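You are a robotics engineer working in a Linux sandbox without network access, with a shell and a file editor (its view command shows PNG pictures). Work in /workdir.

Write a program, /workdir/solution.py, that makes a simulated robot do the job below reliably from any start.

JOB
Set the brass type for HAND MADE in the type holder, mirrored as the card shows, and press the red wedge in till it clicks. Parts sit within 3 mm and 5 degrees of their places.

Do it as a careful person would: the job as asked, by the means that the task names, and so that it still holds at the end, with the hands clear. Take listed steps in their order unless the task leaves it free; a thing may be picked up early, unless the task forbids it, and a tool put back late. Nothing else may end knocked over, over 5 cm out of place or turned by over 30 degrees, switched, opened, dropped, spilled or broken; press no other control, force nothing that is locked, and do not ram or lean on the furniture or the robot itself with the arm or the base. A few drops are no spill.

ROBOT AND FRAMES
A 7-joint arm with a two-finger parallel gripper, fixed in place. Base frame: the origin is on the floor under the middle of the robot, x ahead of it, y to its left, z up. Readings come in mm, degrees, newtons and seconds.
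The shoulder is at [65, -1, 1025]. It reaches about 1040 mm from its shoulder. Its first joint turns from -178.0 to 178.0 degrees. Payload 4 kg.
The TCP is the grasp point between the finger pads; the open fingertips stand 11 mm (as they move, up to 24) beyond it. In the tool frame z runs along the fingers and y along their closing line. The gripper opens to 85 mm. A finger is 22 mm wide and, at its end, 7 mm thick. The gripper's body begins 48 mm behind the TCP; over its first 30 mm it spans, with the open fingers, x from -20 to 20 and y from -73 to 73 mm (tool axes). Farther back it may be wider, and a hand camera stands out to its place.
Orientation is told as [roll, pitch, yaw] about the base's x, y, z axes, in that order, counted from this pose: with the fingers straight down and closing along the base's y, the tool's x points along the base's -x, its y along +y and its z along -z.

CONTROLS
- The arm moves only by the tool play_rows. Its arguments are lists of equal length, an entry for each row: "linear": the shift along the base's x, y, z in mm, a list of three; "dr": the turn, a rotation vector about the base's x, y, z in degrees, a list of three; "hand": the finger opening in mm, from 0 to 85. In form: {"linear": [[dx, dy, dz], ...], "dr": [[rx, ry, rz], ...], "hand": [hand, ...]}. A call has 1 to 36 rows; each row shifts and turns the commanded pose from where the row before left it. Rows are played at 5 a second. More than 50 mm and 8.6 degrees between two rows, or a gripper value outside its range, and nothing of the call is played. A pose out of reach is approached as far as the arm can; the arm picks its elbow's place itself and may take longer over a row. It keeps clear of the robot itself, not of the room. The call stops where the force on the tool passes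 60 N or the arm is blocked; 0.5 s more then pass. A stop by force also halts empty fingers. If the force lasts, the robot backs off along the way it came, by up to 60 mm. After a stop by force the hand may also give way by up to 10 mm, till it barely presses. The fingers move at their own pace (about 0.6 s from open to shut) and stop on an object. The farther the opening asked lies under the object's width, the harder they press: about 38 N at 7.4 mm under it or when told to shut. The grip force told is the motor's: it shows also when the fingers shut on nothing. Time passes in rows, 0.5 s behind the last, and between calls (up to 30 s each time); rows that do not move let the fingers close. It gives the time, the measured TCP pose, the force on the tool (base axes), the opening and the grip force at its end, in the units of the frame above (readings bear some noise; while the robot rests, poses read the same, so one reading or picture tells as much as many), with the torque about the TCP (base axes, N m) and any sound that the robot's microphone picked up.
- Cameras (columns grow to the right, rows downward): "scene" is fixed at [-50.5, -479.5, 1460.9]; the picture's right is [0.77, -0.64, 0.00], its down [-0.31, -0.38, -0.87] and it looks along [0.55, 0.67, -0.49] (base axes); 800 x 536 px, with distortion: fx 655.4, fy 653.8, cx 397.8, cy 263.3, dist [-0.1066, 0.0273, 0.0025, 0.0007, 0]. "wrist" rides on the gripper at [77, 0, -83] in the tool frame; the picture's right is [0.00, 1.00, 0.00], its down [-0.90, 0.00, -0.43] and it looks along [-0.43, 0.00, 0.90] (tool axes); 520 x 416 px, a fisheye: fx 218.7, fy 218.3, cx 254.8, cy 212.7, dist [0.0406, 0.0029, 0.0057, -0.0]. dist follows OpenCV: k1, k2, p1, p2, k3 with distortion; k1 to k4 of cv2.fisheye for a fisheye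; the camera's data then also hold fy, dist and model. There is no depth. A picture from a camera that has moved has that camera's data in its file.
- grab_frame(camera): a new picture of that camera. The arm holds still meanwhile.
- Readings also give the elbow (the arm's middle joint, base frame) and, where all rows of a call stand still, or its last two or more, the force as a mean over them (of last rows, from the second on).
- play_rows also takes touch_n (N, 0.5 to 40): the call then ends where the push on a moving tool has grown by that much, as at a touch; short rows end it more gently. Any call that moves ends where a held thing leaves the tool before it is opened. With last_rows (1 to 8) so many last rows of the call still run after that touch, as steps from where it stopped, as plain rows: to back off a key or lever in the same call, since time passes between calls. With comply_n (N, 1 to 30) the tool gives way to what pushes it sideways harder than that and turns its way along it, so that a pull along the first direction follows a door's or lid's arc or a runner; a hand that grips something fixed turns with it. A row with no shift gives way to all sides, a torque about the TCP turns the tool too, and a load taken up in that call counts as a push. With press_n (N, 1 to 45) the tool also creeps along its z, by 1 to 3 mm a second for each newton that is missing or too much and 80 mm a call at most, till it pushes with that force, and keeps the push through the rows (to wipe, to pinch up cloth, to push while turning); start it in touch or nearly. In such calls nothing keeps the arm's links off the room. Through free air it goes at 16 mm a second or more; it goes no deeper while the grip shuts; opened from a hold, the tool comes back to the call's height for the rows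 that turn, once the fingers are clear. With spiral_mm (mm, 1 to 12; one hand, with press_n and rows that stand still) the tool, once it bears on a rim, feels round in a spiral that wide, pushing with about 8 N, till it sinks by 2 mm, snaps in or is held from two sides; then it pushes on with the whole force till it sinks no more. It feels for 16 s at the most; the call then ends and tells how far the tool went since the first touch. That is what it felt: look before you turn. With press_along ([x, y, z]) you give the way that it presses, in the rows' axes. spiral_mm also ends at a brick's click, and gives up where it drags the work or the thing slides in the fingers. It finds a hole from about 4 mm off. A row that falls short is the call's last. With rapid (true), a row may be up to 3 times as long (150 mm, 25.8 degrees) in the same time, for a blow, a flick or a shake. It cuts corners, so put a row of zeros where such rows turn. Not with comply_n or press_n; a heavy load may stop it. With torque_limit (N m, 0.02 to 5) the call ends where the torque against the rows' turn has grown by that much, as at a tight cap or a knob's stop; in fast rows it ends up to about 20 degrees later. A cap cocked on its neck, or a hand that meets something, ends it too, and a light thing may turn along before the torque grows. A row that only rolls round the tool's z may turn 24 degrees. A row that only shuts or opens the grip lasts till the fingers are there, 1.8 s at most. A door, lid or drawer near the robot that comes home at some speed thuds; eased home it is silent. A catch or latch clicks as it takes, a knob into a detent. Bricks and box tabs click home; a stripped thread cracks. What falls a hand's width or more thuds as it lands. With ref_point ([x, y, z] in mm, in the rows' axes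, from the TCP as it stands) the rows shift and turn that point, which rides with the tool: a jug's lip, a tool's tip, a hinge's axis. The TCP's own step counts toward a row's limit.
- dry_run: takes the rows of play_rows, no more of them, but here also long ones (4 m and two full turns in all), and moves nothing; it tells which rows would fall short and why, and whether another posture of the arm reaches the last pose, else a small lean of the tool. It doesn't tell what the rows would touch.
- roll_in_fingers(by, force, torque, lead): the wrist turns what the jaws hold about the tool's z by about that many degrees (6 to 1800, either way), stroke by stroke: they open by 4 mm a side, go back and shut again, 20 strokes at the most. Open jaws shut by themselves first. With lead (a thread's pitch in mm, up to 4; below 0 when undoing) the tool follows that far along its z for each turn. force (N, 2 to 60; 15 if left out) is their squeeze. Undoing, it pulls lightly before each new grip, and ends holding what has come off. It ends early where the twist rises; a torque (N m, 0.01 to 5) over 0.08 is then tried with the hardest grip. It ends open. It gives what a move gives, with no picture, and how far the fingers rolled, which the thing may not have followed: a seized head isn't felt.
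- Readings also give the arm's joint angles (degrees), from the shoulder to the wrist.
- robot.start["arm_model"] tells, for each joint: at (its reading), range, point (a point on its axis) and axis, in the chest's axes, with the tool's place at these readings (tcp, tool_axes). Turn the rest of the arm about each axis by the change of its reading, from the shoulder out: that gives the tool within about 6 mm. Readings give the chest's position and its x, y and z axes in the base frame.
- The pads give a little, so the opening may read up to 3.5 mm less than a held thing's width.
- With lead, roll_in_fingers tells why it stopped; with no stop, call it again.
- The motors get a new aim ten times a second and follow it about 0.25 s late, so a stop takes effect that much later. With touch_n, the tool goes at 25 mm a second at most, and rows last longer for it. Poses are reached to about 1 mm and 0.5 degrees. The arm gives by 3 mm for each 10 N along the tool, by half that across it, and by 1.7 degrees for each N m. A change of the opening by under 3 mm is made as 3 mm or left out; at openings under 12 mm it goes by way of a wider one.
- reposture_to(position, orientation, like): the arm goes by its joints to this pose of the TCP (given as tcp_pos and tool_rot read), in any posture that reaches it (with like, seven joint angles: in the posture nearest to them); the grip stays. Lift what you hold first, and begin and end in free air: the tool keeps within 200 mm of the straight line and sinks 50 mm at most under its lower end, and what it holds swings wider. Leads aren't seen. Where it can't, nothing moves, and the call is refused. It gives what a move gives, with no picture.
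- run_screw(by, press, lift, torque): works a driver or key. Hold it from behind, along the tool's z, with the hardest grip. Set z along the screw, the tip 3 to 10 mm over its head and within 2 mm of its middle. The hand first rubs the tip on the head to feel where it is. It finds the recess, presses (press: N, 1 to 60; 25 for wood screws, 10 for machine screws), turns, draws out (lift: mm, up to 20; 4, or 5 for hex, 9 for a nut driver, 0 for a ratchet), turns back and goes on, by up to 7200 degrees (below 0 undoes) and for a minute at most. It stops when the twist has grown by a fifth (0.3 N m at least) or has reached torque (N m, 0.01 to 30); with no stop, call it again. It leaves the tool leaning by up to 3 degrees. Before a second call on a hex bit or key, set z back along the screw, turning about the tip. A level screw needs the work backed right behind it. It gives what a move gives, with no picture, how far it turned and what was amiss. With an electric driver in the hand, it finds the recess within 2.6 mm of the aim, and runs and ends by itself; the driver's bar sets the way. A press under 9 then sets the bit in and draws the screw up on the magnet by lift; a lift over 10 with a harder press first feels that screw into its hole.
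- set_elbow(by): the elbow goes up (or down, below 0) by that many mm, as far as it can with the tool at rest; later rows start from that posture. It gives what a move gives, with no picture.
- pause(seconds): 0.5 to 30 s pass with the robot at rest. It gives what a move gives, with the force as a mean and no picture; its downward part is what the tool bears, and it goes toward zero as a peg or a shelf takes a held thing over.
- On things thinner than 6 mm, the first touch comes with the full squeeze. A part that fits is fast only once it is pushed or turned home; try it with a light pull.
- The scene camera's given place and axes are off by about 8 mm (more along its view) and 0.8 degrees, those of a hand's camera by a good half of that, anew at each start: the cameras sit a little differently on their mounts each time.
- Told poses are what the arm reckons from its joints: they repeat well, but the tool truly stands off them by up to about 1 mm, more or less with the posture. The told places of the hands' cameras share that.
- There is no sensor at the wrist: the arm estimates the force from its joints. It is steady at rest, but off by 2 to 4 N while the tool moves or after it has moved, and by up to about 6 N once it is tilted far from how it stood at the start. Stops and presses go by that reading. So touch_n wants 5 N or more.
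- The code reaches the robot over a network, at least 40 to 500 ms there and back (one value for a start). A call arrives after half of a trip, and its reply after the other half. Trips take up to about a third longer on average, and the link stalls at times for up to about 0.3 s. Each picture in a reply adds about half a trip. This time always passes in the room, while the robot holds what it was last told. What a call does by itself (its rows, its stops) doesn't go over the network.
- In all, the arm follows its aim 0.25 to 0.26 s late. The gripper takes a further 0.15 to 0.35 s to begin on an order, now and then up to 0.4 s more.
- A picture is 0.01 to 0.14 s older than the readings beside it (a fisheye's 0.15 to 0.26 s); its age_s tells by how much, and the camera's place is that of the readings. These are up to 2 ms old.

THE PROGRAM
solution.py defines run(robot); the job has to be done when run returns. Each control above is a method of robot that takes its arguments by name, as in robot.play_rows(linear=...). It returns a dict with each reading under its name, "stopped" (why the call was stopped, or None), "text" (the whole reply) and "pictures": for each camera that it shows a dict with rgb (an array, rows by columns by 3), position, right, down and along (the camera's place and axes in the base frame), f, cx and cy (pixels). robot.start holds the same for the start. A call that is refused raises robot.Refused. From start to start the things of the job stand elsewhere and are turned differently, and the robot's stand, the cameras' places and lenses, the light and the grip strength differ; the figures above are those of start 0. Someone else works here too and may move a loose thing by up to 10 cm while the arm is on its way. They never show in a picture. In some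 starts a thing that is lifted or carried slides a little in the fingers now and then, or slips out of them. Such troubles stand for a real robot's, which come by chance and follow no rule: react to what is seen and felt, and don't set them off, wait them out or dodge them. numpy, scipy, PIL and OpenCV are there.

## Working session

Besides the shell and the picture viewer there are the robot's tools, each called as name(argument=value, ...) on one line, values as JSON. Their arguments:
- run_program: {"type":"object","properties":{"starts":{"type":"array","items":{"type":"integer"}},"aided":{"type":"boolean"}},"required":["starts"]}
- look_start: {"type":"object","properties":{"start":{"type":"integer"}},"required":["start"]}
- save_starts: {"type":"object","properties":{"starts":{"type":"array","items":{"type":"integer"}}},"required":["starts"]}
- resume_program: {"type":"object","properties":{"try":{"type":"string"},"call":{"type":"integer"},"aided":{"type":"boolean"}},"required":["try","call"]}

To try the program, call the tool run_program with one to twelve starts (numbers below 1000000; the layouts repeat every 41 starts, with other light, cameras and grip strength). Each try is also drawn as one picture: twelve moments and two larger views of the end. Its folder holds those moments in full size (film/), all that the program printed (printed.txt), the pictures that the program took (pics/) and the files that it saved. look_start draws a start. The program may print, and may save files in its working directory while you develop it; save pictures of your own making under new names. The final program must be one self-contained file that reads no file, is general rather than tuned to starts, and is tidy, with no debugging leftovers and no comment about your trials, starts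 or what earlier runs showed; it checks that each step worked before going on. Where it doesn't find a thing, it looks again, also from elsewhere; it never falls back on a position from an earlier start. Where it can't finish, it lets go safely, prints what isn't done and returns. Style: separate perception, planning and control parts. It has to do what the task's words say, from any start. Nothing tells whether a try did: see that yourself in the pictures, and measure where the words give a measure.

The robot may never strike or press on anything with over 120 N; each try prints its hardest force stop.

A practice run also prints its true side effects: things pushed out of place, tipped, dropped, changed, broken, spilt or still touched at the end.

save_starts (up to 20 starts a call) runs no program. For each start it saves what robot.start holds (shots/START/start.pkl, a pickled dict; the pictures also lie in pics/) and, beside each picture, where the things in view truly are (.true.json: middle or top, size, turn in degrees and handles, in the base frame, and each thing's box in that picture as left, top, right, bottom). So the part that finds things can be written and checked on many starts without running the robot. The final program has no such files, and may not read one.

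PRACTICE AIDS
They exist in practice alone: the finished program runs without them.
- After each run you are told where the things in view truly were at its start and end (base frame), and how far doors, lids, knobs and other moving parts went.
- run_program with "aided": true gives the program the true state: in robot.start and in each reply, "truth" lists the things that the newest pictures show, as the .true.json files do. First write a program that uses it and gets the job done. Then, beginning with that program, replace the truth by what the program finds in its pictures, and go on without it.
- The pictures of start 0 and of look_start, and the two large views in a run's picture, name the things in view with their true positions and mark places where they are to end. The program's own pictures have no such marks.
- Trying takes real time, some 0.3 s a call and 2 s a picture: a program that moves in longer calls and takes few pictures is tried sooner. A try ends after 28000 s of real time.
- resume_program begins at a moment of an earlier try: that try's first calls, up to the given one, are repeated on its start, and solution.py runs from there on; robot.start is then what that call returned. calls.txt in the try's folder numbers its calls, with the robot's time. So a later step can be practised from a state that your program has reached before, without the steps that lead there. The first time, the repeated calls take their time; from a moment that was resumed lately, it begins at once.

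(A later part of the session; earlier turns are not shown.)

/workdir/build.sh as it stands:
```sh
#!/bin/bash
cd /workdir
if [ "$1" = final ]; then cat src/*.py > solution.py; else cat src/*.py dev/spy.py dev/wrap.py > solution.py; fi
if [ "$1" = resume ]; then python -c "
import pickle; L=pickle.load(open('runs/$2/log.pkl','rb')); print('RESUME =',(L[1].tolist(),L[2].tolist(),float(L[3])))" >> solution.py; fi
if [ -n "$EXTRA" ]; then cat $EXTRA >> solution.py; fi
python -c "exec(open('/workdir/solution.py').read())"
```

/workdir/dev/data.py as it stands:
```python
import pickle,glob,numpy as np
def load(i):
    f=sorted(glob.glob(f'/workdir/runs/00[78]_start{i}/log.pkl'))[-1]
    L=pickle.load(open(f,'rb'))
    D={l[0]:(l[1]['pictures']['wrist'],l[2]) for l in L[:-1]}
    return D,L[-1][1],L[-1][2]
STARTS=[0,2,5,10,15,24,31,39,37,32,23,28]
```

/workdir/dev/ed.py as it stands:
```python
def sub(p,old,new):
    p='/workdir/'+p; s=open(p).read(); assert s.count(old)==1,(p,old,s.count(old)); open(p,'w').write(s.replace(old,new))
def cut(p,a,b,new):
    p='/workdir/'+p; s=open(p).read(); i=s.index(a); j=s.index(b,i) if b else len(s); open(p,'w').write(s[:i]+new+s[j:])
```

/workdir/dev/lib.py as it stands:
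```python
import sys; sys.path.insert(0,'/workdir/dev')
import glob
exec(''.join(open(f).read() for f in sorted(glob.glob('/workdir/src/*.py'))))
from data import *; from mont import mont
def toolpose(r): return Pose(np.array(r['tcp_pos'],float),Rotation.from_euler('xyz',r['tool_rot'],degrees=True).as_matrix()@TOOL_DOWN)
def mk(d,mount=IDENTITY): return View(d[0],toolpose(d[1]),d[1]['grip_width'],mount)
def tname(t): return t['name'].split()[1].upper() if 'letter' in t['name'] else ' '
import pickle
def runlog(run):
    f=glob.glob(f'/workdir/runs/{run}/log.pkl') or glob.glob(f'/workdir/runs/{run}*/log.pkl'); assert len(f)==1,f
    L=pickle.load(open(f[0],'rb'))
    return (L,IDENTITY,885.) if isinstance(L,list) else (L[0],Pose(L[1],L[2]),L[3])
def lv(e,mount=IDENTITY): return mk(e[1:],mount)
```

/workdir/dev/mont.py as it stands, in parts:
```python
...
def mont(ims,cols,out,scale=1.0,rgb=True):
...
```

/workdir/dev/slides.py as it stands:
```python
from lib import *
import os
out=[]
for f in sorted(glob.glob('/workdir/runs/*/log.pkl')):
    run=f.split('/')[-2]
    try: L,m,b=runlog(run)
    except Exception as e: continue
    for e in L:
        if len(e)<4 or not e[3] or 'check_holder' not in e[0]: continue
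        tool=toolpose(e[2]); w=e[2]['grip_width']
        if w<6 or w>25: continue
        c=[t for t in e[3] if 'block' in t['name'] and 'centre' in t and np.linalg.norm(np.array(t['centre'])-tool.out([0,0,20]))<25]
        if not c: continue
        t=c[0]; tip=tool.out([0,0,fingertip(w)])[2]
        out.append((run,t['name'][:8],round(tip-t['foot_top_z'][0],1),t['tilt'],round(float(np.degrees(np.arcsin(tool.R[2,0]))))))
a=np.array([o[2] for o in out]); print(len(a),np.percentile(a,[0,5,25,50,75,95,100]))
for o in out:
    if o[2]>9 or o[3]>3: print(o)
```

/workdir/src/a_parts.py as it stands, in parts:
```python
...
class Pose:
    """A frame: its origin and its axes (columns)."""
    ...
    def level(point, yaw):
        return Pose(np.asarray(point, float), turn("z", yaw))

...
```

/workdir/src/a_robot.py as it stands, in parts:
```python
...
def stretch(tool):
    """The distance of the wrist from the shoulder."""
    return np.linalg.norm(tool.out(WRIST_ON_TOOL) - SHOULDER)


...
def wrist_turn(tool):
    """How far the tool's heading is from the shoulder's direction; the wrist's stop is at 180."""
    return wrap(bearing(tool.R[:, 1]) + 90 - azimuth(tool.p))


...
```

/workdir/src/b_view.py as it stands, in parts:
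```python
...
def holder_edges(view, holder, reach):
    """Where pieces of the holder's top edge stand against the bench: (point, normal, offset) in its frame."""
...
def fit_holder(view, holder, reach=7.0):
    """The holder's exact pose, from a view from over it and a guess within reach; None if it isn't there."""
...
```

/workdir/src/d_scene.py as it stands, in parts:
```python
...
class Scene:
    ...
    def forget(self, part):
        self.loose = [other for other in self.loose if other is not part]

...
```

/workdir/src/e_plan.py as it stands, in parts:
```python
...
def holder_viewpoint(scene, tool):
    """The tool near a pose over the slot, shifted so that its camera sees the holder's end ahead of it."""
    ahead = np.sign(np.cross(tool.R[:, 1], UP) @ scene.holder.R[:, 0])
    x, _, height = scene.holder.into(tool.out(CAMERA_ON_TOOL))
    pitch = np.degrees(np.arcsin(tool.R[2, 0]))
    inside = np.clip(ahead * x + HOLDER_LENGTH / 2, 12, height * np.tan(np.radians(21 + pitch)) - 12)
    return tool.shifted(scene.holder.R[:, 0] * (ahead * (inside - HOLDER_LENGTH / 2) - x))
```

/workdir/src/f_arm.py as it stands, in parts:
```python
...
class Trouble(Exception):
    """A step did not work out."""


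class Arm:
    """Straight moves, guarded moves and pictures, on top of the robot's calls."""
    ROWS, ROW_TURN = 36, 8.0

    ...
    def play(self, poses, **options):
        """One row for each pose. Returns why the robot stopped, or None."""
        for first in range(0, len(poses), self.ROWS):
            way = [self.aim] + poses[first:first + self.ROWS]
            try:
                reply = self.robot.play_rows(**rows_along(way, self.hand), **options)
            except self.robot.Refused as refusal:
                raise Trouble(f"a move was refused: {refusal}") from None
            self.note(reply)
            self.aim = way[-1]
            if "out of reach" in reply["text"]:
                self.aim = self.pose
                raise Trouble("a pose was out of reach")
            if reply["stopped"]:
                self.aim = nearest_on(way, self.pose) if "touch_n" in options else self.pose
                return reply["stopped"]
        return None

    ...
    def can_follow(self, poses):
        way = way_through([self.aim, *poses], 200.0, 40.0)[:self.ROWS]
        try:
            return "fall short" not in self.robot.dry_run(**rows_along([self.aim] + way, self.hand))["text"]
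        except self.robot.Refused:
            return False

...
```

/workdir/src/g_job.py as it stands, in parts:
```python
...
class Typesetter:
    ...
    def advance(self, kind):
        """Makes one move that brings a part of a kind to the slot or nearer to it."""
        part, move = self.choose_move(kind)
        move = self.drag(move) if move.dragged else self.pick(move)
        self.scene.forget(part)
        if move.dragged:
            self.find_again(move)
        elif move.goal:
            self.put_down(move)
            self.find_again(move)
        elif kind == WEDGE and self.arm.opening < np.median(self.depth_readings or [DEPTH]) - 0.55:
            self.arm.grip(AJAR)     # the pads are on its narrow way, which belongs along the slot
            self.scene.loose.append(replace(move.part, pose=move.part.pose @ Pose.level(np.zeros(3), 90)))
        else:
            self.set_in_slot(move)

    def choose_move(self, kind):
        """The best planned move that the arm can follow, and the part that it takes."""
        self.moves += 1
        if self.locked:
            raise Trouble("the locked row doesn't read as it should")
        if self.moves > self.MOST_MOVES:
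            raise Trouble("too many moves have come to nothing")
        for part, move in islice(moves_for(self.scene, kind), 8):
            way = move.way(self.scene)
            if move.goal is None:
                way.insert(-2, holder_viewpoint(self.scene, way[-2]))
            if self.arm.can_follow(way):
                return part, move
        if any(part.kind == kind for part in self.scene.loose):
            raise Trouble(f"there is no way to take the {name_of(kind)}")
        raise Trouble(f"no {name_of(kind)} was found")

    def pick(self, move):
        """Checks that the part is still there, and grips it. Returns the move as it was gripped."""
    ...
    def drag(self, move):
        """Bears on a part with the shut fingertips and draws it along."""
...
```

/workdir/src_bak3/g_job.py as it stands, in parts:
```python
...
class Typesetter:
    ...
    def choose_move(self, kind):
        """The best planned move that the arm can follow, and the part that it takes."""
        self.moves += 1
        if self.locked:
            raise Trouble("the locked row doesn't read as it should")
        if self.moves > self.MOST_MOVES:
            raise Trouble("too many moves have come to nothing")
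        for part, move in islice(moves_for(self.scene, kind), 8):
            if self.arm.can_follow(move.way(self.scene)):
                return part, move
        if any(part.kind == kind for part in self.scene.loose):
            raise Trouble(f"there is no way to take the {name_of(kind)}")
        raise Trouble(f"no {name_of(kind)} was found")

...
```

resume_program(try="041_start161", call=222)

```text
start 161: the program ran to its end; ended at 382 s after 4 calls; force stops 0; side effects: none; picture: runs/043_start161/film.png
truly, at the start (base frame, mm): type holder middle [396.0, 194.0, 903.0], turned -38.0 degrees; letter h type block middle [227.0, 460.0, 902.0], turned -27.0 degrees; letter a type block middle [105.0, 464.0, 902.0], turned 154.0 degrees; letter n type block middle [208.0, 535.0, 902.0], turned -34.0 degrees; letter d type block middle [246.0, 384.0, 902.0], turned -28.0 degrees; blank type block middle [133.0, 513.0, 900.0], turned -25.0 degrees; letter m type block middle [302.0, 482.0, 902.0], turned -33.0 degrees; letter a type block middle [180.0, 486.0, 902.0], turned -26.0 degrees; letter d type block middle [161.0, 562.0, 902.0], turned 147.0 degrees; letter e type block middle [199.0, 411.0, 902.0], turned 58.0 degrees; locking wedge middle [281.0, 182.0, 893.0], turned -72.0 degrees; letter l type block middle [274.0, 433.0, 902.0], turned 152.0 degrees; letter t type block middle [152.0, 438.0, 902.0], turned -33.0 degrees; type tray middle [204.0, 473.0, 889.0], turned -30.0 degrees; letter k type block middle [255.0, 509.0, 902.0], turned -26.0 degrees; setting card middle [528.0, 288.0, 945.0], turned -45.0 degrees
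truly, at the end (base frame, mm): type holder middle [396.0, 194.0, 903.0], turned -38.0 degrees; letter h type block middle [407.0, 185.0, 923.0], turned -38.0 degrees; letter a type block middle [395.0, 195.0, 923.0], turned -38.0 degrees; letter n type block middle [383.0, 205.0, 923.0], turned -38.0 degrees; letter d type block middle [371.0, 214.0, 923.0], turned -38.0 degrees; blank type block middle [361.0, 222.0, 921.0], turned -38.0 degrees; letter m type block middle [350.0, 231.0, 923.0], turned -38.0 degrees; letter a type block middle [337.0, 242.0, 923.0], turned -38.0 degrees; letter d type block middle [324.0, 251.0, 923.0], turned -38.0 degrees; letter e type block middle [313.0, 260.0, 923.0], turned -38.0 degrees; locking wedge middle [281.0, 182.0, 893.0], turned -72.0 degrees; letter l type block middle [274.0, 433.0, 902.0], turned 152.0 degrees; letter t type block middle [152.0, 438.0, 902.0], turned -33.0 degrees; type tray middle [204.0, 473.0, 889.0], turned -30.0 degrees; letter k type block middle [255.0, 509.0, 902.0], turned -26.0 degrees; setting card middle [528.0, 288.0, 945.0], turned -45.0 degrees
truly, parts that move: gauge lift key slides from 0 (shut) to 16 (open) mm: -0 at the start, -0 to -0 on the way, -0 at the end; hot stamping press ram slides from 0 (shut) to 65 (open) mm: -0 at the start, -0 to -0 on the way, -0 at the end; burnisher switch turns from 0 (shut) to 50 (open) degrees: -0 at the start, -0 to -0 on the way, -0 at the end; burnishing wheel turns from 0 (shut) to 360 (open) degrees: 0 at the start, 0 to 0 on the way, 0 at the end; gauge foot slides from 0 (shut) to 16 (open) mm: -0 at the start, -0 to -0 on the way, -0 at the end
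2 28 every row is in reach
3 19 every row is in reach
4 14 every row is in reach
6 10 every row is in reach
```

```bash
cd /workdir/dev && cat > post.py <<'E'
from lib import *
import re
rows=[]
for f in sorted(glob.glob('/workdir/runs/0[1-4]*/trace.txt')):
    if int(f.split('/')[-2][:3])<17: continue
    for l in open(f):
        if not re.match(r'\d+ play_rows feel<',l): continue
        g=lambda k:[float(x) for x in re.search(k+r': \[(.*?)\]',l)[1].split(',')]
        t=toolpose({'tcp_pos':g('tcp_pos'),'tool_rot':g('tool_rot')}); J=g('joint angles')
        tilt=np.degrees(np.arccos(-t.R[2,2]))
        if stretch(t)<400: rows.append((round(stretch(t)),round(tilt),round(wrist_turn(t)),[round(j) for j in J[:4]],f.split('/')[-2],l.split()[2][:22]))
seen=set()
for r in sorted(rows):
    if (r[4],r[1]) in seen: continue
    seen.add((r[4],r[1])); print(r)
L,m,b=runlog('041_start188')
mont([L[k][1]['rgb'] for k in (57,58)],2,'/workdir/pics/m.png')
E
python3 post.py; grep -n "^def fit_holder" -B42 -A32 ../src/b_view.py
```

```text
(309, 50, 69, [116, -64, 94, 135], '041_start161', 'feel<w<let_go')
(312, 50, 48, [65, 32, 48, 134], '023_start20', 'feel<w<pick<_pick2')
(315, 50, -54, [35, 36, -46, 131], '021_start55', 'feel<w<pick<w')
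(316, 50, -46, [92, 26, -11, 131], '021_start42', 'feel<w<pick<w')
(323, 50, -46, [66, 38, -53, 129], '023_start18', 'feel<w<pick<_pick2')
(324, 27, 141, [25, 8, -13, 130], '019_start37', 'feel<w<pick<w')
(326, 50, 44, [-8, 32, -33, 129], '021_start71', 'feel<w<pick<w')
(332, 40, 133, [66, 24, -35, 128], '041_start161', 'feel<w<put_down<advanc')
(334, 10, 67, [24, 7, -5, 128], '041_start161', 'feel<w<pick<w')
(334, 40, 134, [92, 19, -6, 128], '023_start20', 'feel<w<put_down<advanc')
(334, 50, -47, [96, 28, 22, 129], '023_start19', 'feel<w<pick<_pick2')
(337, 50, -36, [44, 32, -29, 127], '029_start27', 'feel<w<pick<_pick2')
(339, 40, 133, [58, 29, -49, 126], '021_start42', 'feel<w<put_down<advanc')
(344, 40, 134, [48, 52, -82, 125], '023_start18', 'feel<w<put_down<advanc')
(345, 50, -70, [34, 36, -42, 125], '021_start77', 'feel<w<pick<w')
(346, 40, 109, [42, 24, -21, 126], '021_start77', 'feel<w<put_down<advanc')
(346, 50, -70, [80, 29, -7, 126], '031_start29', 'feel<w<pick<w')
(348, 40, 109, [82, 22, 2, 126], '031_start29', 'feel<w<put_down<advanc')
(349, 50, 68, [124, -58, 103, 127], '022_start98', 'feel<w<pick<w')
(349, 50, 69, [-12, 29, 1, 126], '021_start69', 'feel<w<pick<w')
(351, 50, -46, [76, 28, 11, 125], '026_start24', 'feel<w<pick<_pick2')
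(351, 50, 68, [118, -53, 109, 127], '022_start99', 'feel<w<pick<w')
(353, 13, 5, [-25, 5, -41, 124], '027_start24', 'feel<w<pick<w')
(353, 21, 6, [-22, 9, -49, 124], '026_start24', 'feel<w<pick<_pick2')
(354, 20, -16, [45, 13, -2, 125], '029_start29', 'feel<w<pick<_pick2')
(354, 21, 6, [0, 6, -24, 124], '027_start24', 'feel<w<pick<w')
(354, 40, -109, [-13, 23, -8, 124], '021_start69', 'feel<w<put_down<advanc')
(354, 50, -46, [57, 38, -46, 124], '022_start91', 'feel<w<pick<w')
(357, 10, 5, [-9, 3, -12, 124], '028_start24', 'feel<w<pick<w')
(358, 40, -109, [31, 27, 43, 125], '022_start98', 'feel<w<put_down<advanc')
(362, 40, -109, [18, 26, 36, 124], '022_start99', 'feel<w<put_down<advanc')
(364, 20, -141, [82, 16, 40, 124], '021_start49', 'feel<w<pick<w')
(365, 50, -47, [73, 30, 17, 123], '041_start191', 'feel<w<pick<w')
(366, 21, 138, [-3, 14, -40, 122], '019_start37', 'feel<w<pick<w')
(370, 20, 31, [51, 15, 7, 122], '022_start89', 'feel<w<pick<w')
(371, 0, -128, [72, 15, 50, 123], '023_start20', 'feel<w<pick<_pick2')
(371, 50, 70, [130, -54, 110, 123], '020_start37', 'feel<w<pick<w')
(373, 50, 68, [-42, 31, 15, 122], '022_start94', 'feel<w<pick<w')
(374, 40, -109, [40, 32, 54, 122], '020_start37', 'feel<w<put_down<advanc')
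(374, 40, 110, [71, 27, -24, 120], '023_start21', 'feel<w<put_down<advanc')
(375, 40, 133, [29, 31, -44, 120], '026_start24', 'feel<w<put_down<advanc')
(375, 40, 134, [38, 50, -76, 119], '022_start91', 'feel<w<put_down<advanc')
(380, 20, 24, [-23, 20, -36, 119], '027_start24', 'feel<w<put_down<advanc')
(382, 0, 11, [13, 14, -8, 119], '021_start77', 'feel<w<pick<w')
(385, 10, -22, [59, 14, 5, 119], '031_start29', 'feel<w<put_down<advanc')
(385, 40, -109, [-30, 26, 23, 120], '022_start94', 'feel<w<put_down<advanc')
(386, 10, -22, [83, 16, 34, 120], '029_start29', 'feel<w<put_down<advanc')
(386, 40, -109, [-48, 45, -67, 117], '021_start55', 'feel<w<put_down<advanc')
(386, 41, 133, [56, 30, -38, 118], '019_start13', 'feel<w<put_down<advanc')
(390, 0, -67, [74, 17, 40, 119], '031_start29', 'feel<w<put_down<advanc')
(391, 0, -145, [81, 21, 59, 119], '022_start98', 'feel<w<pick<w')
(391, 10, 141, [43, 15, 2, 118], '020_start37', 'feel<w<pick<w')
(394, 20, -134, [71, 17, 21, 118], '023_start20', 'feel<w<put_down<advanc')
(394, 50, 45, [0, 50, -62, 116], '022_start86', 'feel<w<pick<w')
(397, 20, 44, [29, 18, 17, 117], '022_start85', 'feel<w<pick<w')
(398, 10, 139, [48, 16, 3, 116], '019_start37', 'feel<w<pick<w')
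(399, 18, 6, [-22, 19, -53, 115], '027_start24', 'feel<w<pick<w')
(399, 41, 110, [64, 32, -36, 115], '023_start21', 'feel<w<put_down<advanc')
(400, 0, -113, [17, 17, -17, 116], '021_start69', 'feel<w<put_down<advanc')
(400, 0, 91, [-1, 10, -10, 116], '028_start24', 'feel<w<set_in_slot<adv')
(400, 0, 117, [31, 16, 5, 116], '022_start99', 'feel<w<pick<w')
(400, 40, 134, [18, 51, -72, 114], '029_start27', 'feel<w<put_down<advanc')
565-        return self.chart.at(self.free, points)
566-
567-
568-def on_tray(tray, point):
569-    return bool((np.abs(tray.into(point))[:2] < [TRAY_LENGTH / 2, TRAY_WIDTH / 2]).all())
570-
571-
572-def toward_handle(view, holder):
573-    """The holder's pose, turned so that its x points at the dark handle."""
574-    def darkness(pose):
575-        along = np.arange(HANDLE_END - 70, HANDLE_END - 15, 5.0)
576-        beside = view.sample(view.grey, pose.out(grid(along, [-24, 24], -HOLDER_HEIGHT / 2))).max(0)
577-        on = view.sample(view.grey, pose.out(grid(along, span(6, 2), -HOLDER_HEIGHT / 2)))
578-        return np.min(1 - np.median(on, 0) / beside)
579-
580-    return max((holder, holder @ Pose.level(np.zeros(3), 180)), key=darkness)
581-
582-
583-def holder_edges(view, holder, reach):
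584-    """Where pieces of the holder's top edge stand against the bench: (point, normal, offset) in its frame."""
585-    rails = view.sample(view.rgb, holder.out(grid(span(70, 5), [-17, 17])))
586-    cold = np.median(rails.reshape(-1, 3), 0) + 1
587-    signal = (view.rgb[..., 0] - view.rgb[..., 2] * cold[0] / cold[2]) / view.level
588-    eye, offsets, found = holder.into(view.camera.p), span(reach + 2, 0.25), []
589-    for normal in map(heading, (0, 90, 180, 270)):
590-        end = abs(normal[0]) > 0.5
591-        half = (HOLDER_LENGTH if end else HOLDER_WIDTH) / 2
592-        if eye @ normal > half:
593-            continue
594-        for along in ((-16, 16) if end else span(80, 16)):
595-            point = normal * half + np.cross(UP, normal) * along
596-            strip = holder.out(point + grid(offsets, span(5.5, 0.5)) @ turn("z", bearing(normal)).T)
597-            if not view.sees(strip).all():
598-                continue
599-            slope = ndimage.gaussian_filter1d(view.sample(signal, strip).mean(0), 3.0, order=1)
600-            top = 8 + int(slope[8:-8].argmax())
601-            weight = np.clip(slope[top - 6:top + 7] - slope[top] / 2, 0, None)
602-            if slope[top] > 0.004:
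603-                found.append((point, normal, offsets[top - 6:top + 7] @ weight / weight.sum()))
604-    return found
605-
606-
607:def fit_holder(view, holder, reach=7.0):
608-    """The holder's exact pose, from a view from over it and a guess within reach; None if it isn't there."""
609-    for reach in (reach, 3.0, 2.0):
610-        edges = holder_edges(view, holder, reach)
611-        if len(edges) < 8:
612-            return None
613-        point, normal, offset = map(np.array, zip(*edges))
614-        terms = np.column_stack([normal[:, :2], np.cross(point, normal)[:, 2] * np.pi / 180, np.ones(len(edges))])
615-        x = least_squares(lambda x: np.append(terms @ x - offset, 0.02 * x), np.zeros(4), loss="soft_l1", f_scale=0.3).x
616-        holder = holder @ Pose.level([x[0], x[1], 0], x[2])
617-    agree = normal[np.abs(terms @ x - offset) < 0.7]
618-    sides, ends = min(np.sum(agree[:, 1] > 0.5), np.sum(agree[:, 1] < -0.5)), np.sum(np.abs(agree[:, 0]) > 0.5)
619-    return holder if sides >= 3 and ends >= 2 and len(agree) > 0.7 * len(edges) and abs(x[3]) < 1.5 else None
620-
621-
622-# ---------------------------------------------------------------- calibration
623-
624-def bench_height(views):
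625-    """The bench's height to about a centimetre, from where the views of the things on it agree best."""
626-    def detail(image):
627-        return cv2.GaussianBlur(image, (0, 0), 2) - cv2.GaussianBlur(image, (0, 0), 10)
628-
629-    images = [np.dstack([np.clip(detail(brass(view)) - 0.08, 0, 0.3), np.tanh(detail(view.warmth) / 0.15)])
630-              for view in views]
631-    angles = [azimuth(view.camera.p) for view in views]
632-    rays = np.array([heading(angle) for angle in np.arange(min(angles) - 12, max(angles) + 12, 0.6)])
633-    ring = rays * np.arange(330.0, 800.0, 6.0)[:, None, None]
634-
635-    def agreement(z):
636-        points = ring + at_height(SHOULDER, z)
637-        samples = np.array([view.sample(image, points) * (view.sees(points) & (view.slant(points) < 56))[..., None]
638-                            for view, image in zip(views, images)])
639-        return np.sum((samples.sum(0) ** 2).sum((0, 1)) / ((samples ** 2).sum((0, 1, 2)) + 1e-9))/workdir/dev/post.py:10: RuntimeWarning: invalid value encountered in arccos
  tilt=np.degrees(np.arccos(-t.R[2,2]))
```

View /workdir/pics/m.png

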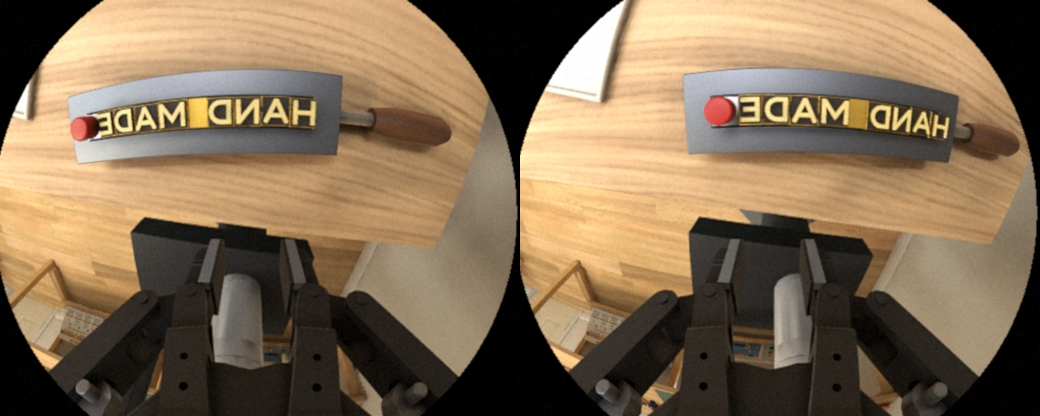

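```bash
cd /workdir/dev && grep "^# fit_holder" ../runs/041_start188/trace.txt | tail -8; cat > hf.py <<'E'
from lib import *
L,m,b=runlog('041_start188')
import re
l=[x for x in open('/workdir/runs/041_start188/trace.txt') if x.startswith('# fit_holder (')]
i=[k for k,x in enumerate(open('/workdir/runs/041_start188/trace.txt')) if x.startswith('# fit_holder None')][0]
last=[x for x in list(open('/workdir/runs/041_start188/trace.txt'))[:i] if x.startswith('# fit_holder (')][-1]
n=[float(v) for v in re.findall(r'-?\d+\.\d*',last)]
h=Pose.level(n[:3],n[3]); print(n)
for k in (57,58):
    v=lv(L[k],m); print(k,fit_holder(v,h))
    for p,nm,o in holder_edges(v,h,7.0): print('  ',p.round(),nm.round(),round(o,2))
E
python3 hf.py; cd ..; grep -c "^# fit_holder None" runs/0[2-4]*/trace.txt | grep -v ":0"
```

```text
# fit_holder (array([382.88,  59.91, 921.86]), -80.89, 'moved', array([-1.16,  0.59,  0.  ]))
# fit_holder (array([382.7 ,  58.56, 921.86]), -81.03, 'moved', array([ 1.31, -0.4 ,  0.  ]))
# fit_holder None
# fit_holder (array([383.29,  58.64, 921.86]), -80.92, 'moved', array([0.01, 0.59, 0.  ]))
# fit_holder (array([382.86,  58.06, 921.86]), -80.91, 'moved', array([ 0.51, -0.51,  0.  ]))
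# fit_holder (array([383.15,  59.18, 921.86]), -80.97, 'moved', array([-1.06,  0.46,  0.  ]))
# fit_holder (array([383.06,  58.07, 921.86]), -80.87, 'moved', array([ 1.08, -0.27,  0.  ]))
# fit_holder (array([383.14,  58.99, 921.86]), -80.98, 'moved', array([-0.89,  0.23,  0.  ]))
[382.7, 58.56, 921.86, -81.03, 1.31, -0.4, 0.0]
57 None
   [ 94. -16.   0.] [1. 0. 0.] -0.71
   [94. 16.  0.] [1. 0. 0.] -0.68
   [80. 25.  0.] [0. 1. 0.] 0.01
   [64. 25.  0.] [0. 1. 0.] 0.02
   [48. 25.  0.] [0. 1. 0.] 0.0
   [32. 25.  0.] [0. 1. 0.] -0.02
   [16. 25.  0.] [0. 1. 0.] -0.08
   [ 0. 25.  0.] [0. 1. 0.] -0.04
   [-16.  25.   0.] [0. 1. 0.] -0.07
   [-32.  25.   0.] [0. 1. 0.] -0.19
   [-48.  25.   0.] [0. 1. 0.] -0.26
   [-64.  25.   0.] [0. 1. 0.] -0.25
   [-80.  25.   0.] [0. 1. 0.] -0.27
   [-94.  16.   0.] [-1.  0.  0.] -1.18
   [-94. -16.   0.] [-1.  0.  0.] -1.19
   [-80. -25.   0.] [-0. -1.  0.] 0.35
   [-64. -25.   0.] [-0. -1.  0.] 0.4
   [-48. -25.   0.] [-0. -1.  0.] 0.44
   [-32. -25.   0.] [-0. -1.  0.] 0.32
   [-16. -25.   0.] [-0. -1.  0.] 0.32
   [ -0. -25.   0.] [-0. -1.  0.] 0.25
   [ 16. -25.   0.] [-0. -1.  0.] 0.14
   [ 32. -25.   0.] [-0. -1.  0.] 0.19
   [ 48. -25.   0.] [-0. -1.  0.] 0.14
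   [ 64. -25.   0.] [-0. -1.  0.] 0.04
   [ 80. -25.   0.] [-0. -1.  0.] 0.05
58 None
   [ 94. -16.   0.] [1. 0. 0.] -1.78
   [94. 16.  0.] [1. 0. 0.] -1.77
   [80. 25.  0.] [0. 1. 0.] -0.05
   [64. 25.  0.] [0. 1. 0.] -0.14
   [48. 25.  0.] [0. 1. 0.] -0.06
   [32. 25.  0.] [0. 1. 0.] -0.04
   [16. 25.  0.] [0. 1. 0.] -0.16
   [ 0. 25.  0.] [0. 1. 0.] -0.14
   [-16.  25.   0.] [0. 1. 0.] -0.01
   [-32.  25.   0.] [0. 1. 0.] -0.04
   [-48.  25.   0.] [0. 1. 0.] -0.1
   [-64.  25.   0.] [0. 1. 0.] -0.13
   [-80.  25.   0.] [0. 1. 0.] -0.17
   [-94.  16.   0.] [-1.  0.  0.] 0.01
   [-94. -16.   0.] [-1.  0.  0.] -0.02
   [-80. -25.   0.] [-0. -1.  0.] 0.24
   [-64. -25.   0.] [-0. -1.  0.] 0.3
   [-48. -25.   0.] [-0. -1.  0.] 0.33
   [-32. -25.   0.] [-0. -1.  0.] 0.28
   [-16. -25.   0.] [-0. -1.  0.] 0.23
   [ -0. -25.   0.] [-0. -1.  0.] 0.21
   [ 16. -25.   0.] [-0. -1.  0.] 0.11
   [ 32. -25.   0.] [-0. -1.  0.] 0.2
   [ 48. -25.   0.] [-0. -1.  0.] 0.14
   [ 64. -25.   0.] [-0. -1.  0.] 0.11
   [ 80. -25.   0.] [-0. -1.  0.] -0.05
runs/021_start49/trace.txt:4
runs/021_start76/trace.txt:5
runs/041_start188/trace.txt:1
```

```bash
cd /workdir && PYTHONPATH=dev python3 - <<'E'
from ed import *
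G='src/g_job.py'
sub(G,'''            way = move.way(self.scene)
            if move.goal is None:
                way.insert(-2, holder_viewpoint(self.scene, way[-2]))
            if self.arm.can_follow(way):
''','''            if self.arm.can_follow(move.way(self.scene)):
''')
sub(G,'''        part, move = self.choose_move(kind)
        move = self.drag(move) if move.dragged else self.pick(move)
        self.scene.forget(part)
''','''        part, move = self.choose_move(kind)
        try:
            self.carry_out(part, move)
        except OutOfReach:
            self.blocked.append(move.pick)
            raise

    def carry_out(self, part, move):
        move = self.drag(move) if move.dragged else self.pick(move)
        self.scene.forget(part)
''')
sub(G,"        elif kind == WEDGE and self.arm.opening <","        elif part.kind == WEDGE and self.arm.opening <")
sub('src/f_arm.py','''    """A step did not work out."""
''','''    """A step did not work out."""


class OutOfReach(Trouble):
    """The arm's joints came to an end on the way."""
''')
sub('src/f_arm.py','raise Trouble("a pose was out of reach")','raise OutOfReach("a pose was out of reach")')
sub('src/b_view.py','''    agree = normal[np.abs(terms @ x - offset) < 0.7]
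''','''    agree = normal[np.abs(terms @ x - offset) < 0.7 + 0.8 * np.abs(normal[:, 0])]     # the ends are seen aslant
''')
E
diff src/g_job.py src_bak3/g_job.py; awk 'length>120{print FILENAME": "FNR}' src/*.py; cd dev && python3 hf.py | grep "^5"; cd .. && ./build.sh resume 041_start161
```

```text
240,246d239
<         try:
<             self.carry_out(part, move)
<         except OutOfReach:
<             self.blocked.append(move.pick)
<             raise
< 
<     def carry_out(self, part, move):
254c247
<         elif part.kind == WEDGE and self.arm.opening < np.median(self.depth_readings or [DEPTH]) - 0.55:
---
>         elif kind == WEDGE and self.arm.opening < np.median(self.depth_readings or [DEPTH]) - 0.55:
288,289c281
<         deeper = 2.5 if move.goal and self.scene.over_slot(part.body) else 0.0     # till the tips rest on the holder
<         short = self.arm.feel(move.pick.shifted(-deeper * UP)) - deeper
---
>         short = self.arm.feel(move.pick)
355c347
<             if self.arm.feel(tool, 11.0, 3.0) + spare < SLOT_DEPTH - 1.5:
---
>             if self.arm.feel(tool, 11.0, 3.0) < 5.0:
57 Pose(p=array([382.56873771,  58.28900827, 921.86      ]), R=array([[ 0.15813776,  0.98741706,  0.        ],
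58 Pose(p=array([382.42115609,  59.41158566, 921.86      ]), R=array([[ 0.15691379,  0.9876123 ,  0.        ],
```

resume_program(try="041_start161", call=222, aided=true)

```text
start 161: the program ran to its end; ended at 513 s after 68 calls; force stops 0; side effects: none; picture: runs/044_start161/film.png
truly, at the start (base frame, mm): type holder middle [396.0, 194.0, 903.0], turned -38.0 degrees; letter h type block middle [227.0, 460.0, 902.0], turned -27.0 degrees; letter a type block middle [105.0, 464.0, 902.0], turned 154.0 degrees; letter n type block middle [208.0, 535.0, 902.0], turned -34.0 degrees; letter d type block middle [246.0, 384.0, 902.0], turned -28.0 degrees; blank type block middle [133.0, 513.0, 900.0], turned -25.0 degrees; letter m type block middle [302.0, 482.0, 902.0], turned -33.0 degrees; letter a type block middle [180.0, 486.0, 902.0], turned -26.0 degrees; letter d type block middle [161.0, 562.0, 902.0], turned 147.0 degrees; letter e type block middle [199.0, 411.0, 902.0], turned 58.0 degrees; locking wedge middle [281.0, 182.0, 893.0], turned -72.0 degrees; letter l type block middle [274.0, 433.0, 902.0], turned 152.0 degrees; letter t type block middle [152.0, 438.0, 902.0], turned -33.0 degrees; type tray middle [204.0, 473.0, 889.0], turned -30.0 degrees; letter k type block middle [255.0, 509.0, 902.0], turned -26.0 degrees; setting card middle [528.0, 288.0, 945.0], turned -45.0 degrees
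truly, at the end (base frame, mm): type holder middle [396.0, 194.0, 903.0], turned -38.0 degrees; letter h type block middle [407.0, 185.0, 923.0], turned -38.0 degrees; letter a type block middle [395.0, 195.0, 923.0], turned -38.0 degrees; letter n type block middle [383.0, 205.0, 923.0], turned -38.0 degrees; letter d type block middle [371.0, 214.0, 923.0], turned -38.0 degrees; blank type block middle [361.0, 222.0, 921.0], turned -38.0 degrees; letter m type block middle [350.0, 231.0, 923.0], turned -38.0 degrees; letter a type block middle [337.0, 242.0, 923.0], turned -38.0 degrees; letter d type block middle [324.0, 251.0, 923.0], turned -38.0 degrees; letter e type block middle [313.0, 260.0, 923.0], turned -38.0 degrees; locking wedge middle [301.0, 270.0, 926.0], turned -37.0 degrees; setting card middle [528.0, 288.0, 945.0], turned -45.0 degrees; letter l type block middle [274.0, 433.0, 902.0], turned 152.0 degrees; letter t type block middle [152.0, 438.0, 902.0], turned -33.0 degrees; type tray middle [204.0, 473.0, 889.0], turned -30.0 degrees; letter k type block middle [255.0, 509.0, 902.0], turned -26.0 degrees
truly, parts that move: gauge lift key slides from 0 (shut) to 16 (open) mm: -0 at the start, -0 to -0 on the way, -0 at the end; hot stamping press ram slides from 0 (shut) to 65 (open) mm: -0 at the start, -0 to -0 on the way, -0 at the end; burnisher switch turns from 0 (shut) to 50 (open) degrees: -0 at the start, -0 to -0 on the way, -0 at the end; burnishing wheel turns from 0 (shut) to 360 (open) degrees: 0 at the start, 0 to 0 on the way, 0 at the end
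[c67] The type is set and the wedge has clicked in.
```

```bash
cd /workdir && for r in 041_start188 041_start161 041_start191; do echo $r; grep -A1 "feel<w<set_in_slot" runs/$r/trace.txt | grep "^# feel" | awk '{printf "%s ",$3}'; echo; grep "^# part_in_slot" runs/$r/trace.txt | tail -10 | sed -E 's/# part_in_slot //; s/array//' | tr '\n' ' ' | tr -s ' '; echo; done; cd dev; python3 slides.py | grep 041; cd ..; awk '/^18[0-9] |^19[0-9] /{p=1} /^216 /{p=0} p' runs/041_start191/trace.txt | sed -E 's/ft_force.*grip_width/w/; s/clock: [0-9.]+; //; s/joint angles: \[[^]]*\]//' | cut -c1-230 | tail -8
```

```text
041_start188
-0.1 -0.5 0.2 0.5 0.3 0.2 -0.2 -0.1 -0.3 0.1 
('H', (([0.2, 0. , 0. ]), 0.94)) ('A', (([-0.5, -0. , 0. ]), 0.92)) ('N', (([0.2, 0. , 0. ]), 0.93)) ('D', (([0.2, 0. , 0. ]), 0.92)) (' ', (([0., 0., 0.]), 1.0)) ('M', (([0.2, 0. , 0. ]), 0.94)) ('A', (([-0.5, -0. , 0. ]), 0.93)) ('D', (([0.2, 0. , 0. ]), 0.96)) ('E', (([0.2, 0. , 0. ]), 0.93)) ('wedge', (([-0.6, -0.3, 0. ]), 1.0)) 
041_start161
0.7 -0.5 -0.3 0.3 0.5 -0.5 -0.1 0.3 -0.0 -0.2 
('H', (([ 0.2, -0. , 0. ]), 0.92)) ('A', (([0.2, 0. , 0. ]), 0.92)) ('N', (([0.2, 0. , 0. ]), 0.88)) ('D', (([-0.5, 0. , 0. ]), 0.92)) (' ', (([0., 0., 0.]), 1.0)) ('M', (([0.2, 0. , 0. ]), 0.92)) ('A', (([0.2, 0. , 0. ]), 0.89)) ('D', (([-0.5, 0. , 0. ]), 0.92)) ('E', (([ 0.3, -0. , 0. ]), 0.9)) ('wedge', (([-0.7, -0.1, 0. ]), 1.0)) 
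041_start191
1.5 -0.2 0.1 -0.0 -0.2 0.5 -0.5 0.8 0.3 0.4 
('H', (([ 0.3, -0. , 0. ]), 0.95)) ('A', (([-0.5, 0. , 0. ]), 0.91)) ('N', (([ 0.3, -0. , 0. ]), 0.94)) ('D', (([ 0.3, -0. , 0. ]), 0.92)) (' ', (([0., 0., 0.]), 1.0)) ('M', (([ 0.3, -0. , 0. ]), 0.93)) ('A', (([-0.5, 0. , 0. ]), 0.9)) ('D', (([ 0.3, -0. , 0. ]), 0.95)) ('E', (([0.3, 0. , 0. ]), 0.86)) ('wedge', (([-1. , 0.1, 0. ]), 1.0)) 
('041_start161', 'letter h', np.float64(10.0), 0, 0)
('041_start161', 'letter a', np.float64(10.6), 0, 0)
('041_start161', 'letter n', np.float64(10.0), 0, 0)
('041_start161', 'letter d', np.float64(10.3), 0, 0)
('041_start161', 'blank ty', np.float64(10.7), 0, 0)
('041_start161', 'letter m', np.float64(10.1), 0, 0)
('041_start161', 'letter a', np.float64(10.1), 0, 0)
('041_start161', 'letter d', np.float64(10.5), 0, 0)
('041_start161', 'letter e', np.float64(10.4), 0, 0)
('041_start188', 'letter h', np.float64(9.4), 0, 0)
('041_start188', 'letter a', np.float64(10.5), 0, 0)
('041_start188', 'letter n', np.float64(9.3), 0, 1)
('041_start188', 'letter d', np.float64(10.3), 0, 0)
('041_start188', 'blank ty', np.float64(9.7), 1, 0)
('041_start188', 'letter m', np.float64(9.8), 0, 0)
('041_start188', 'letter a', np.float64(9.8), 0, 0)
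('041_start188', 'letter d', np.float64(9.1), 1, 0)
('041_start188', 'letter e', np.float64(10.1), 0, 0)
('041_start191', 'letter h', np.float64(14.0), 1, 0)
('041_start191', 'letter a', np.float64(11.3), 0, 0)
('041_start191', 'letter n', np.float64(10.2), 0, 0)
('041_start191', 'letter d', np.float64(11.7), 0, 0)
('041_start191', 'blank ty', np.float64(12.3), 1, 0)
('041_start191', 'letter m', np.float64(11.1), 0, 0)
('041_start191', 'letter a', np.float64(9.7), 0, 0)
('041_start191', 'letter d', np.float64(13.1), 1, 0)
('041_start191', 'letter e', np.float64(11.0), 0, 0)
211 play_rows go<pick<w<advance n2 d[ -1.   -0.8 -12.3] r[-0. -0. -2.] h32 {} | tcp_pos: [465.9, 245.9, 939.7]; tool_rot: [0.0, 49.9, -81.2]; w: 31.9; grip_force: 0.1; 
212 play_rows feel<w<pick<w n7 d[ -0.3  -0.3 -28. ] r[ 0.  0. -0.] h32 {'touch_n': 9.0} | tcp_pos: [465.8, 245.3, 911.9]; tool_rot: [0.0, 49.8, -81.1]; w: 31.9; grip_force: 0.1; 
# feel 0.1
213 play_rows grip<pick<w<advance n3 d[0. 0. 0.] r[0. 0. 0.] h0 {} | tcp_pos: [465.8, 245.2, 912.1]; tool_rot: [0.0, 49.8, -81.2]; w: 17.3; grip_force: 34.3; 
# pick ("'wedge' [463.4 257.4 894.4] z[ 0.1 -1.   0. ] yaw98.6 fl886.4 s0.91", 'd', array([-0.2, -0.8,  0. ]), array([463., 254., 886.]), 'pitch', 50, 'w', 17.3)
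214 play_rows go<travel<put_down<advance n31 d[ 0.4 -8.5 22.3] r[  -9.   57. -178.] h0 {} | tcp_pos: [466.0, 238.1, 934.4]; tool_rot: [0.1, -40.1, 100.2]; w: 0.0; grip_force: 28.1; ; stopped in row 31: the held thing left the tool
# PRINT Setback: the arm stopped in row 31: the held thing left the tool; the commanded pose is now the measured one.
215 play_rows grip<let_go n3 d[0. 0. 0.] r[0. 0. 0.] h32 {} | tcp_pos: [465.8, 238.3, 934.7]; tool_rot: [0.1, -40.1, 100.2]; w: 31.9; grip_force: 0.0; 
```

```bash
cd /workdir && ./build.sh final && md5sum solution.py && wc -l solution.py && rm -rf src_bak4 && cp -r src src_bak4 && grep -n "open(\|pickle\|truth\|import " solution.py; python3 -m pyflakes solution.py 2>&1 | head
```

```text
76dda6d14d8bfd61ec1c5308ced5dede  solution.py
1856 solution.py
12:from contextlib import suppress
13:from dataclasses import dataclass, field, replace
14:from functools import lru_cache
15:from itertools import chain, islice, product
17:import cv2
18:import numpy as np
19:from scipy import ndimage
20:from scipy.optimize import least_squares
21:from scipy.spatial import Delaunay
22:from scipy.spatial.transform import Rotation
python3.13: No module named pyflakes
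```

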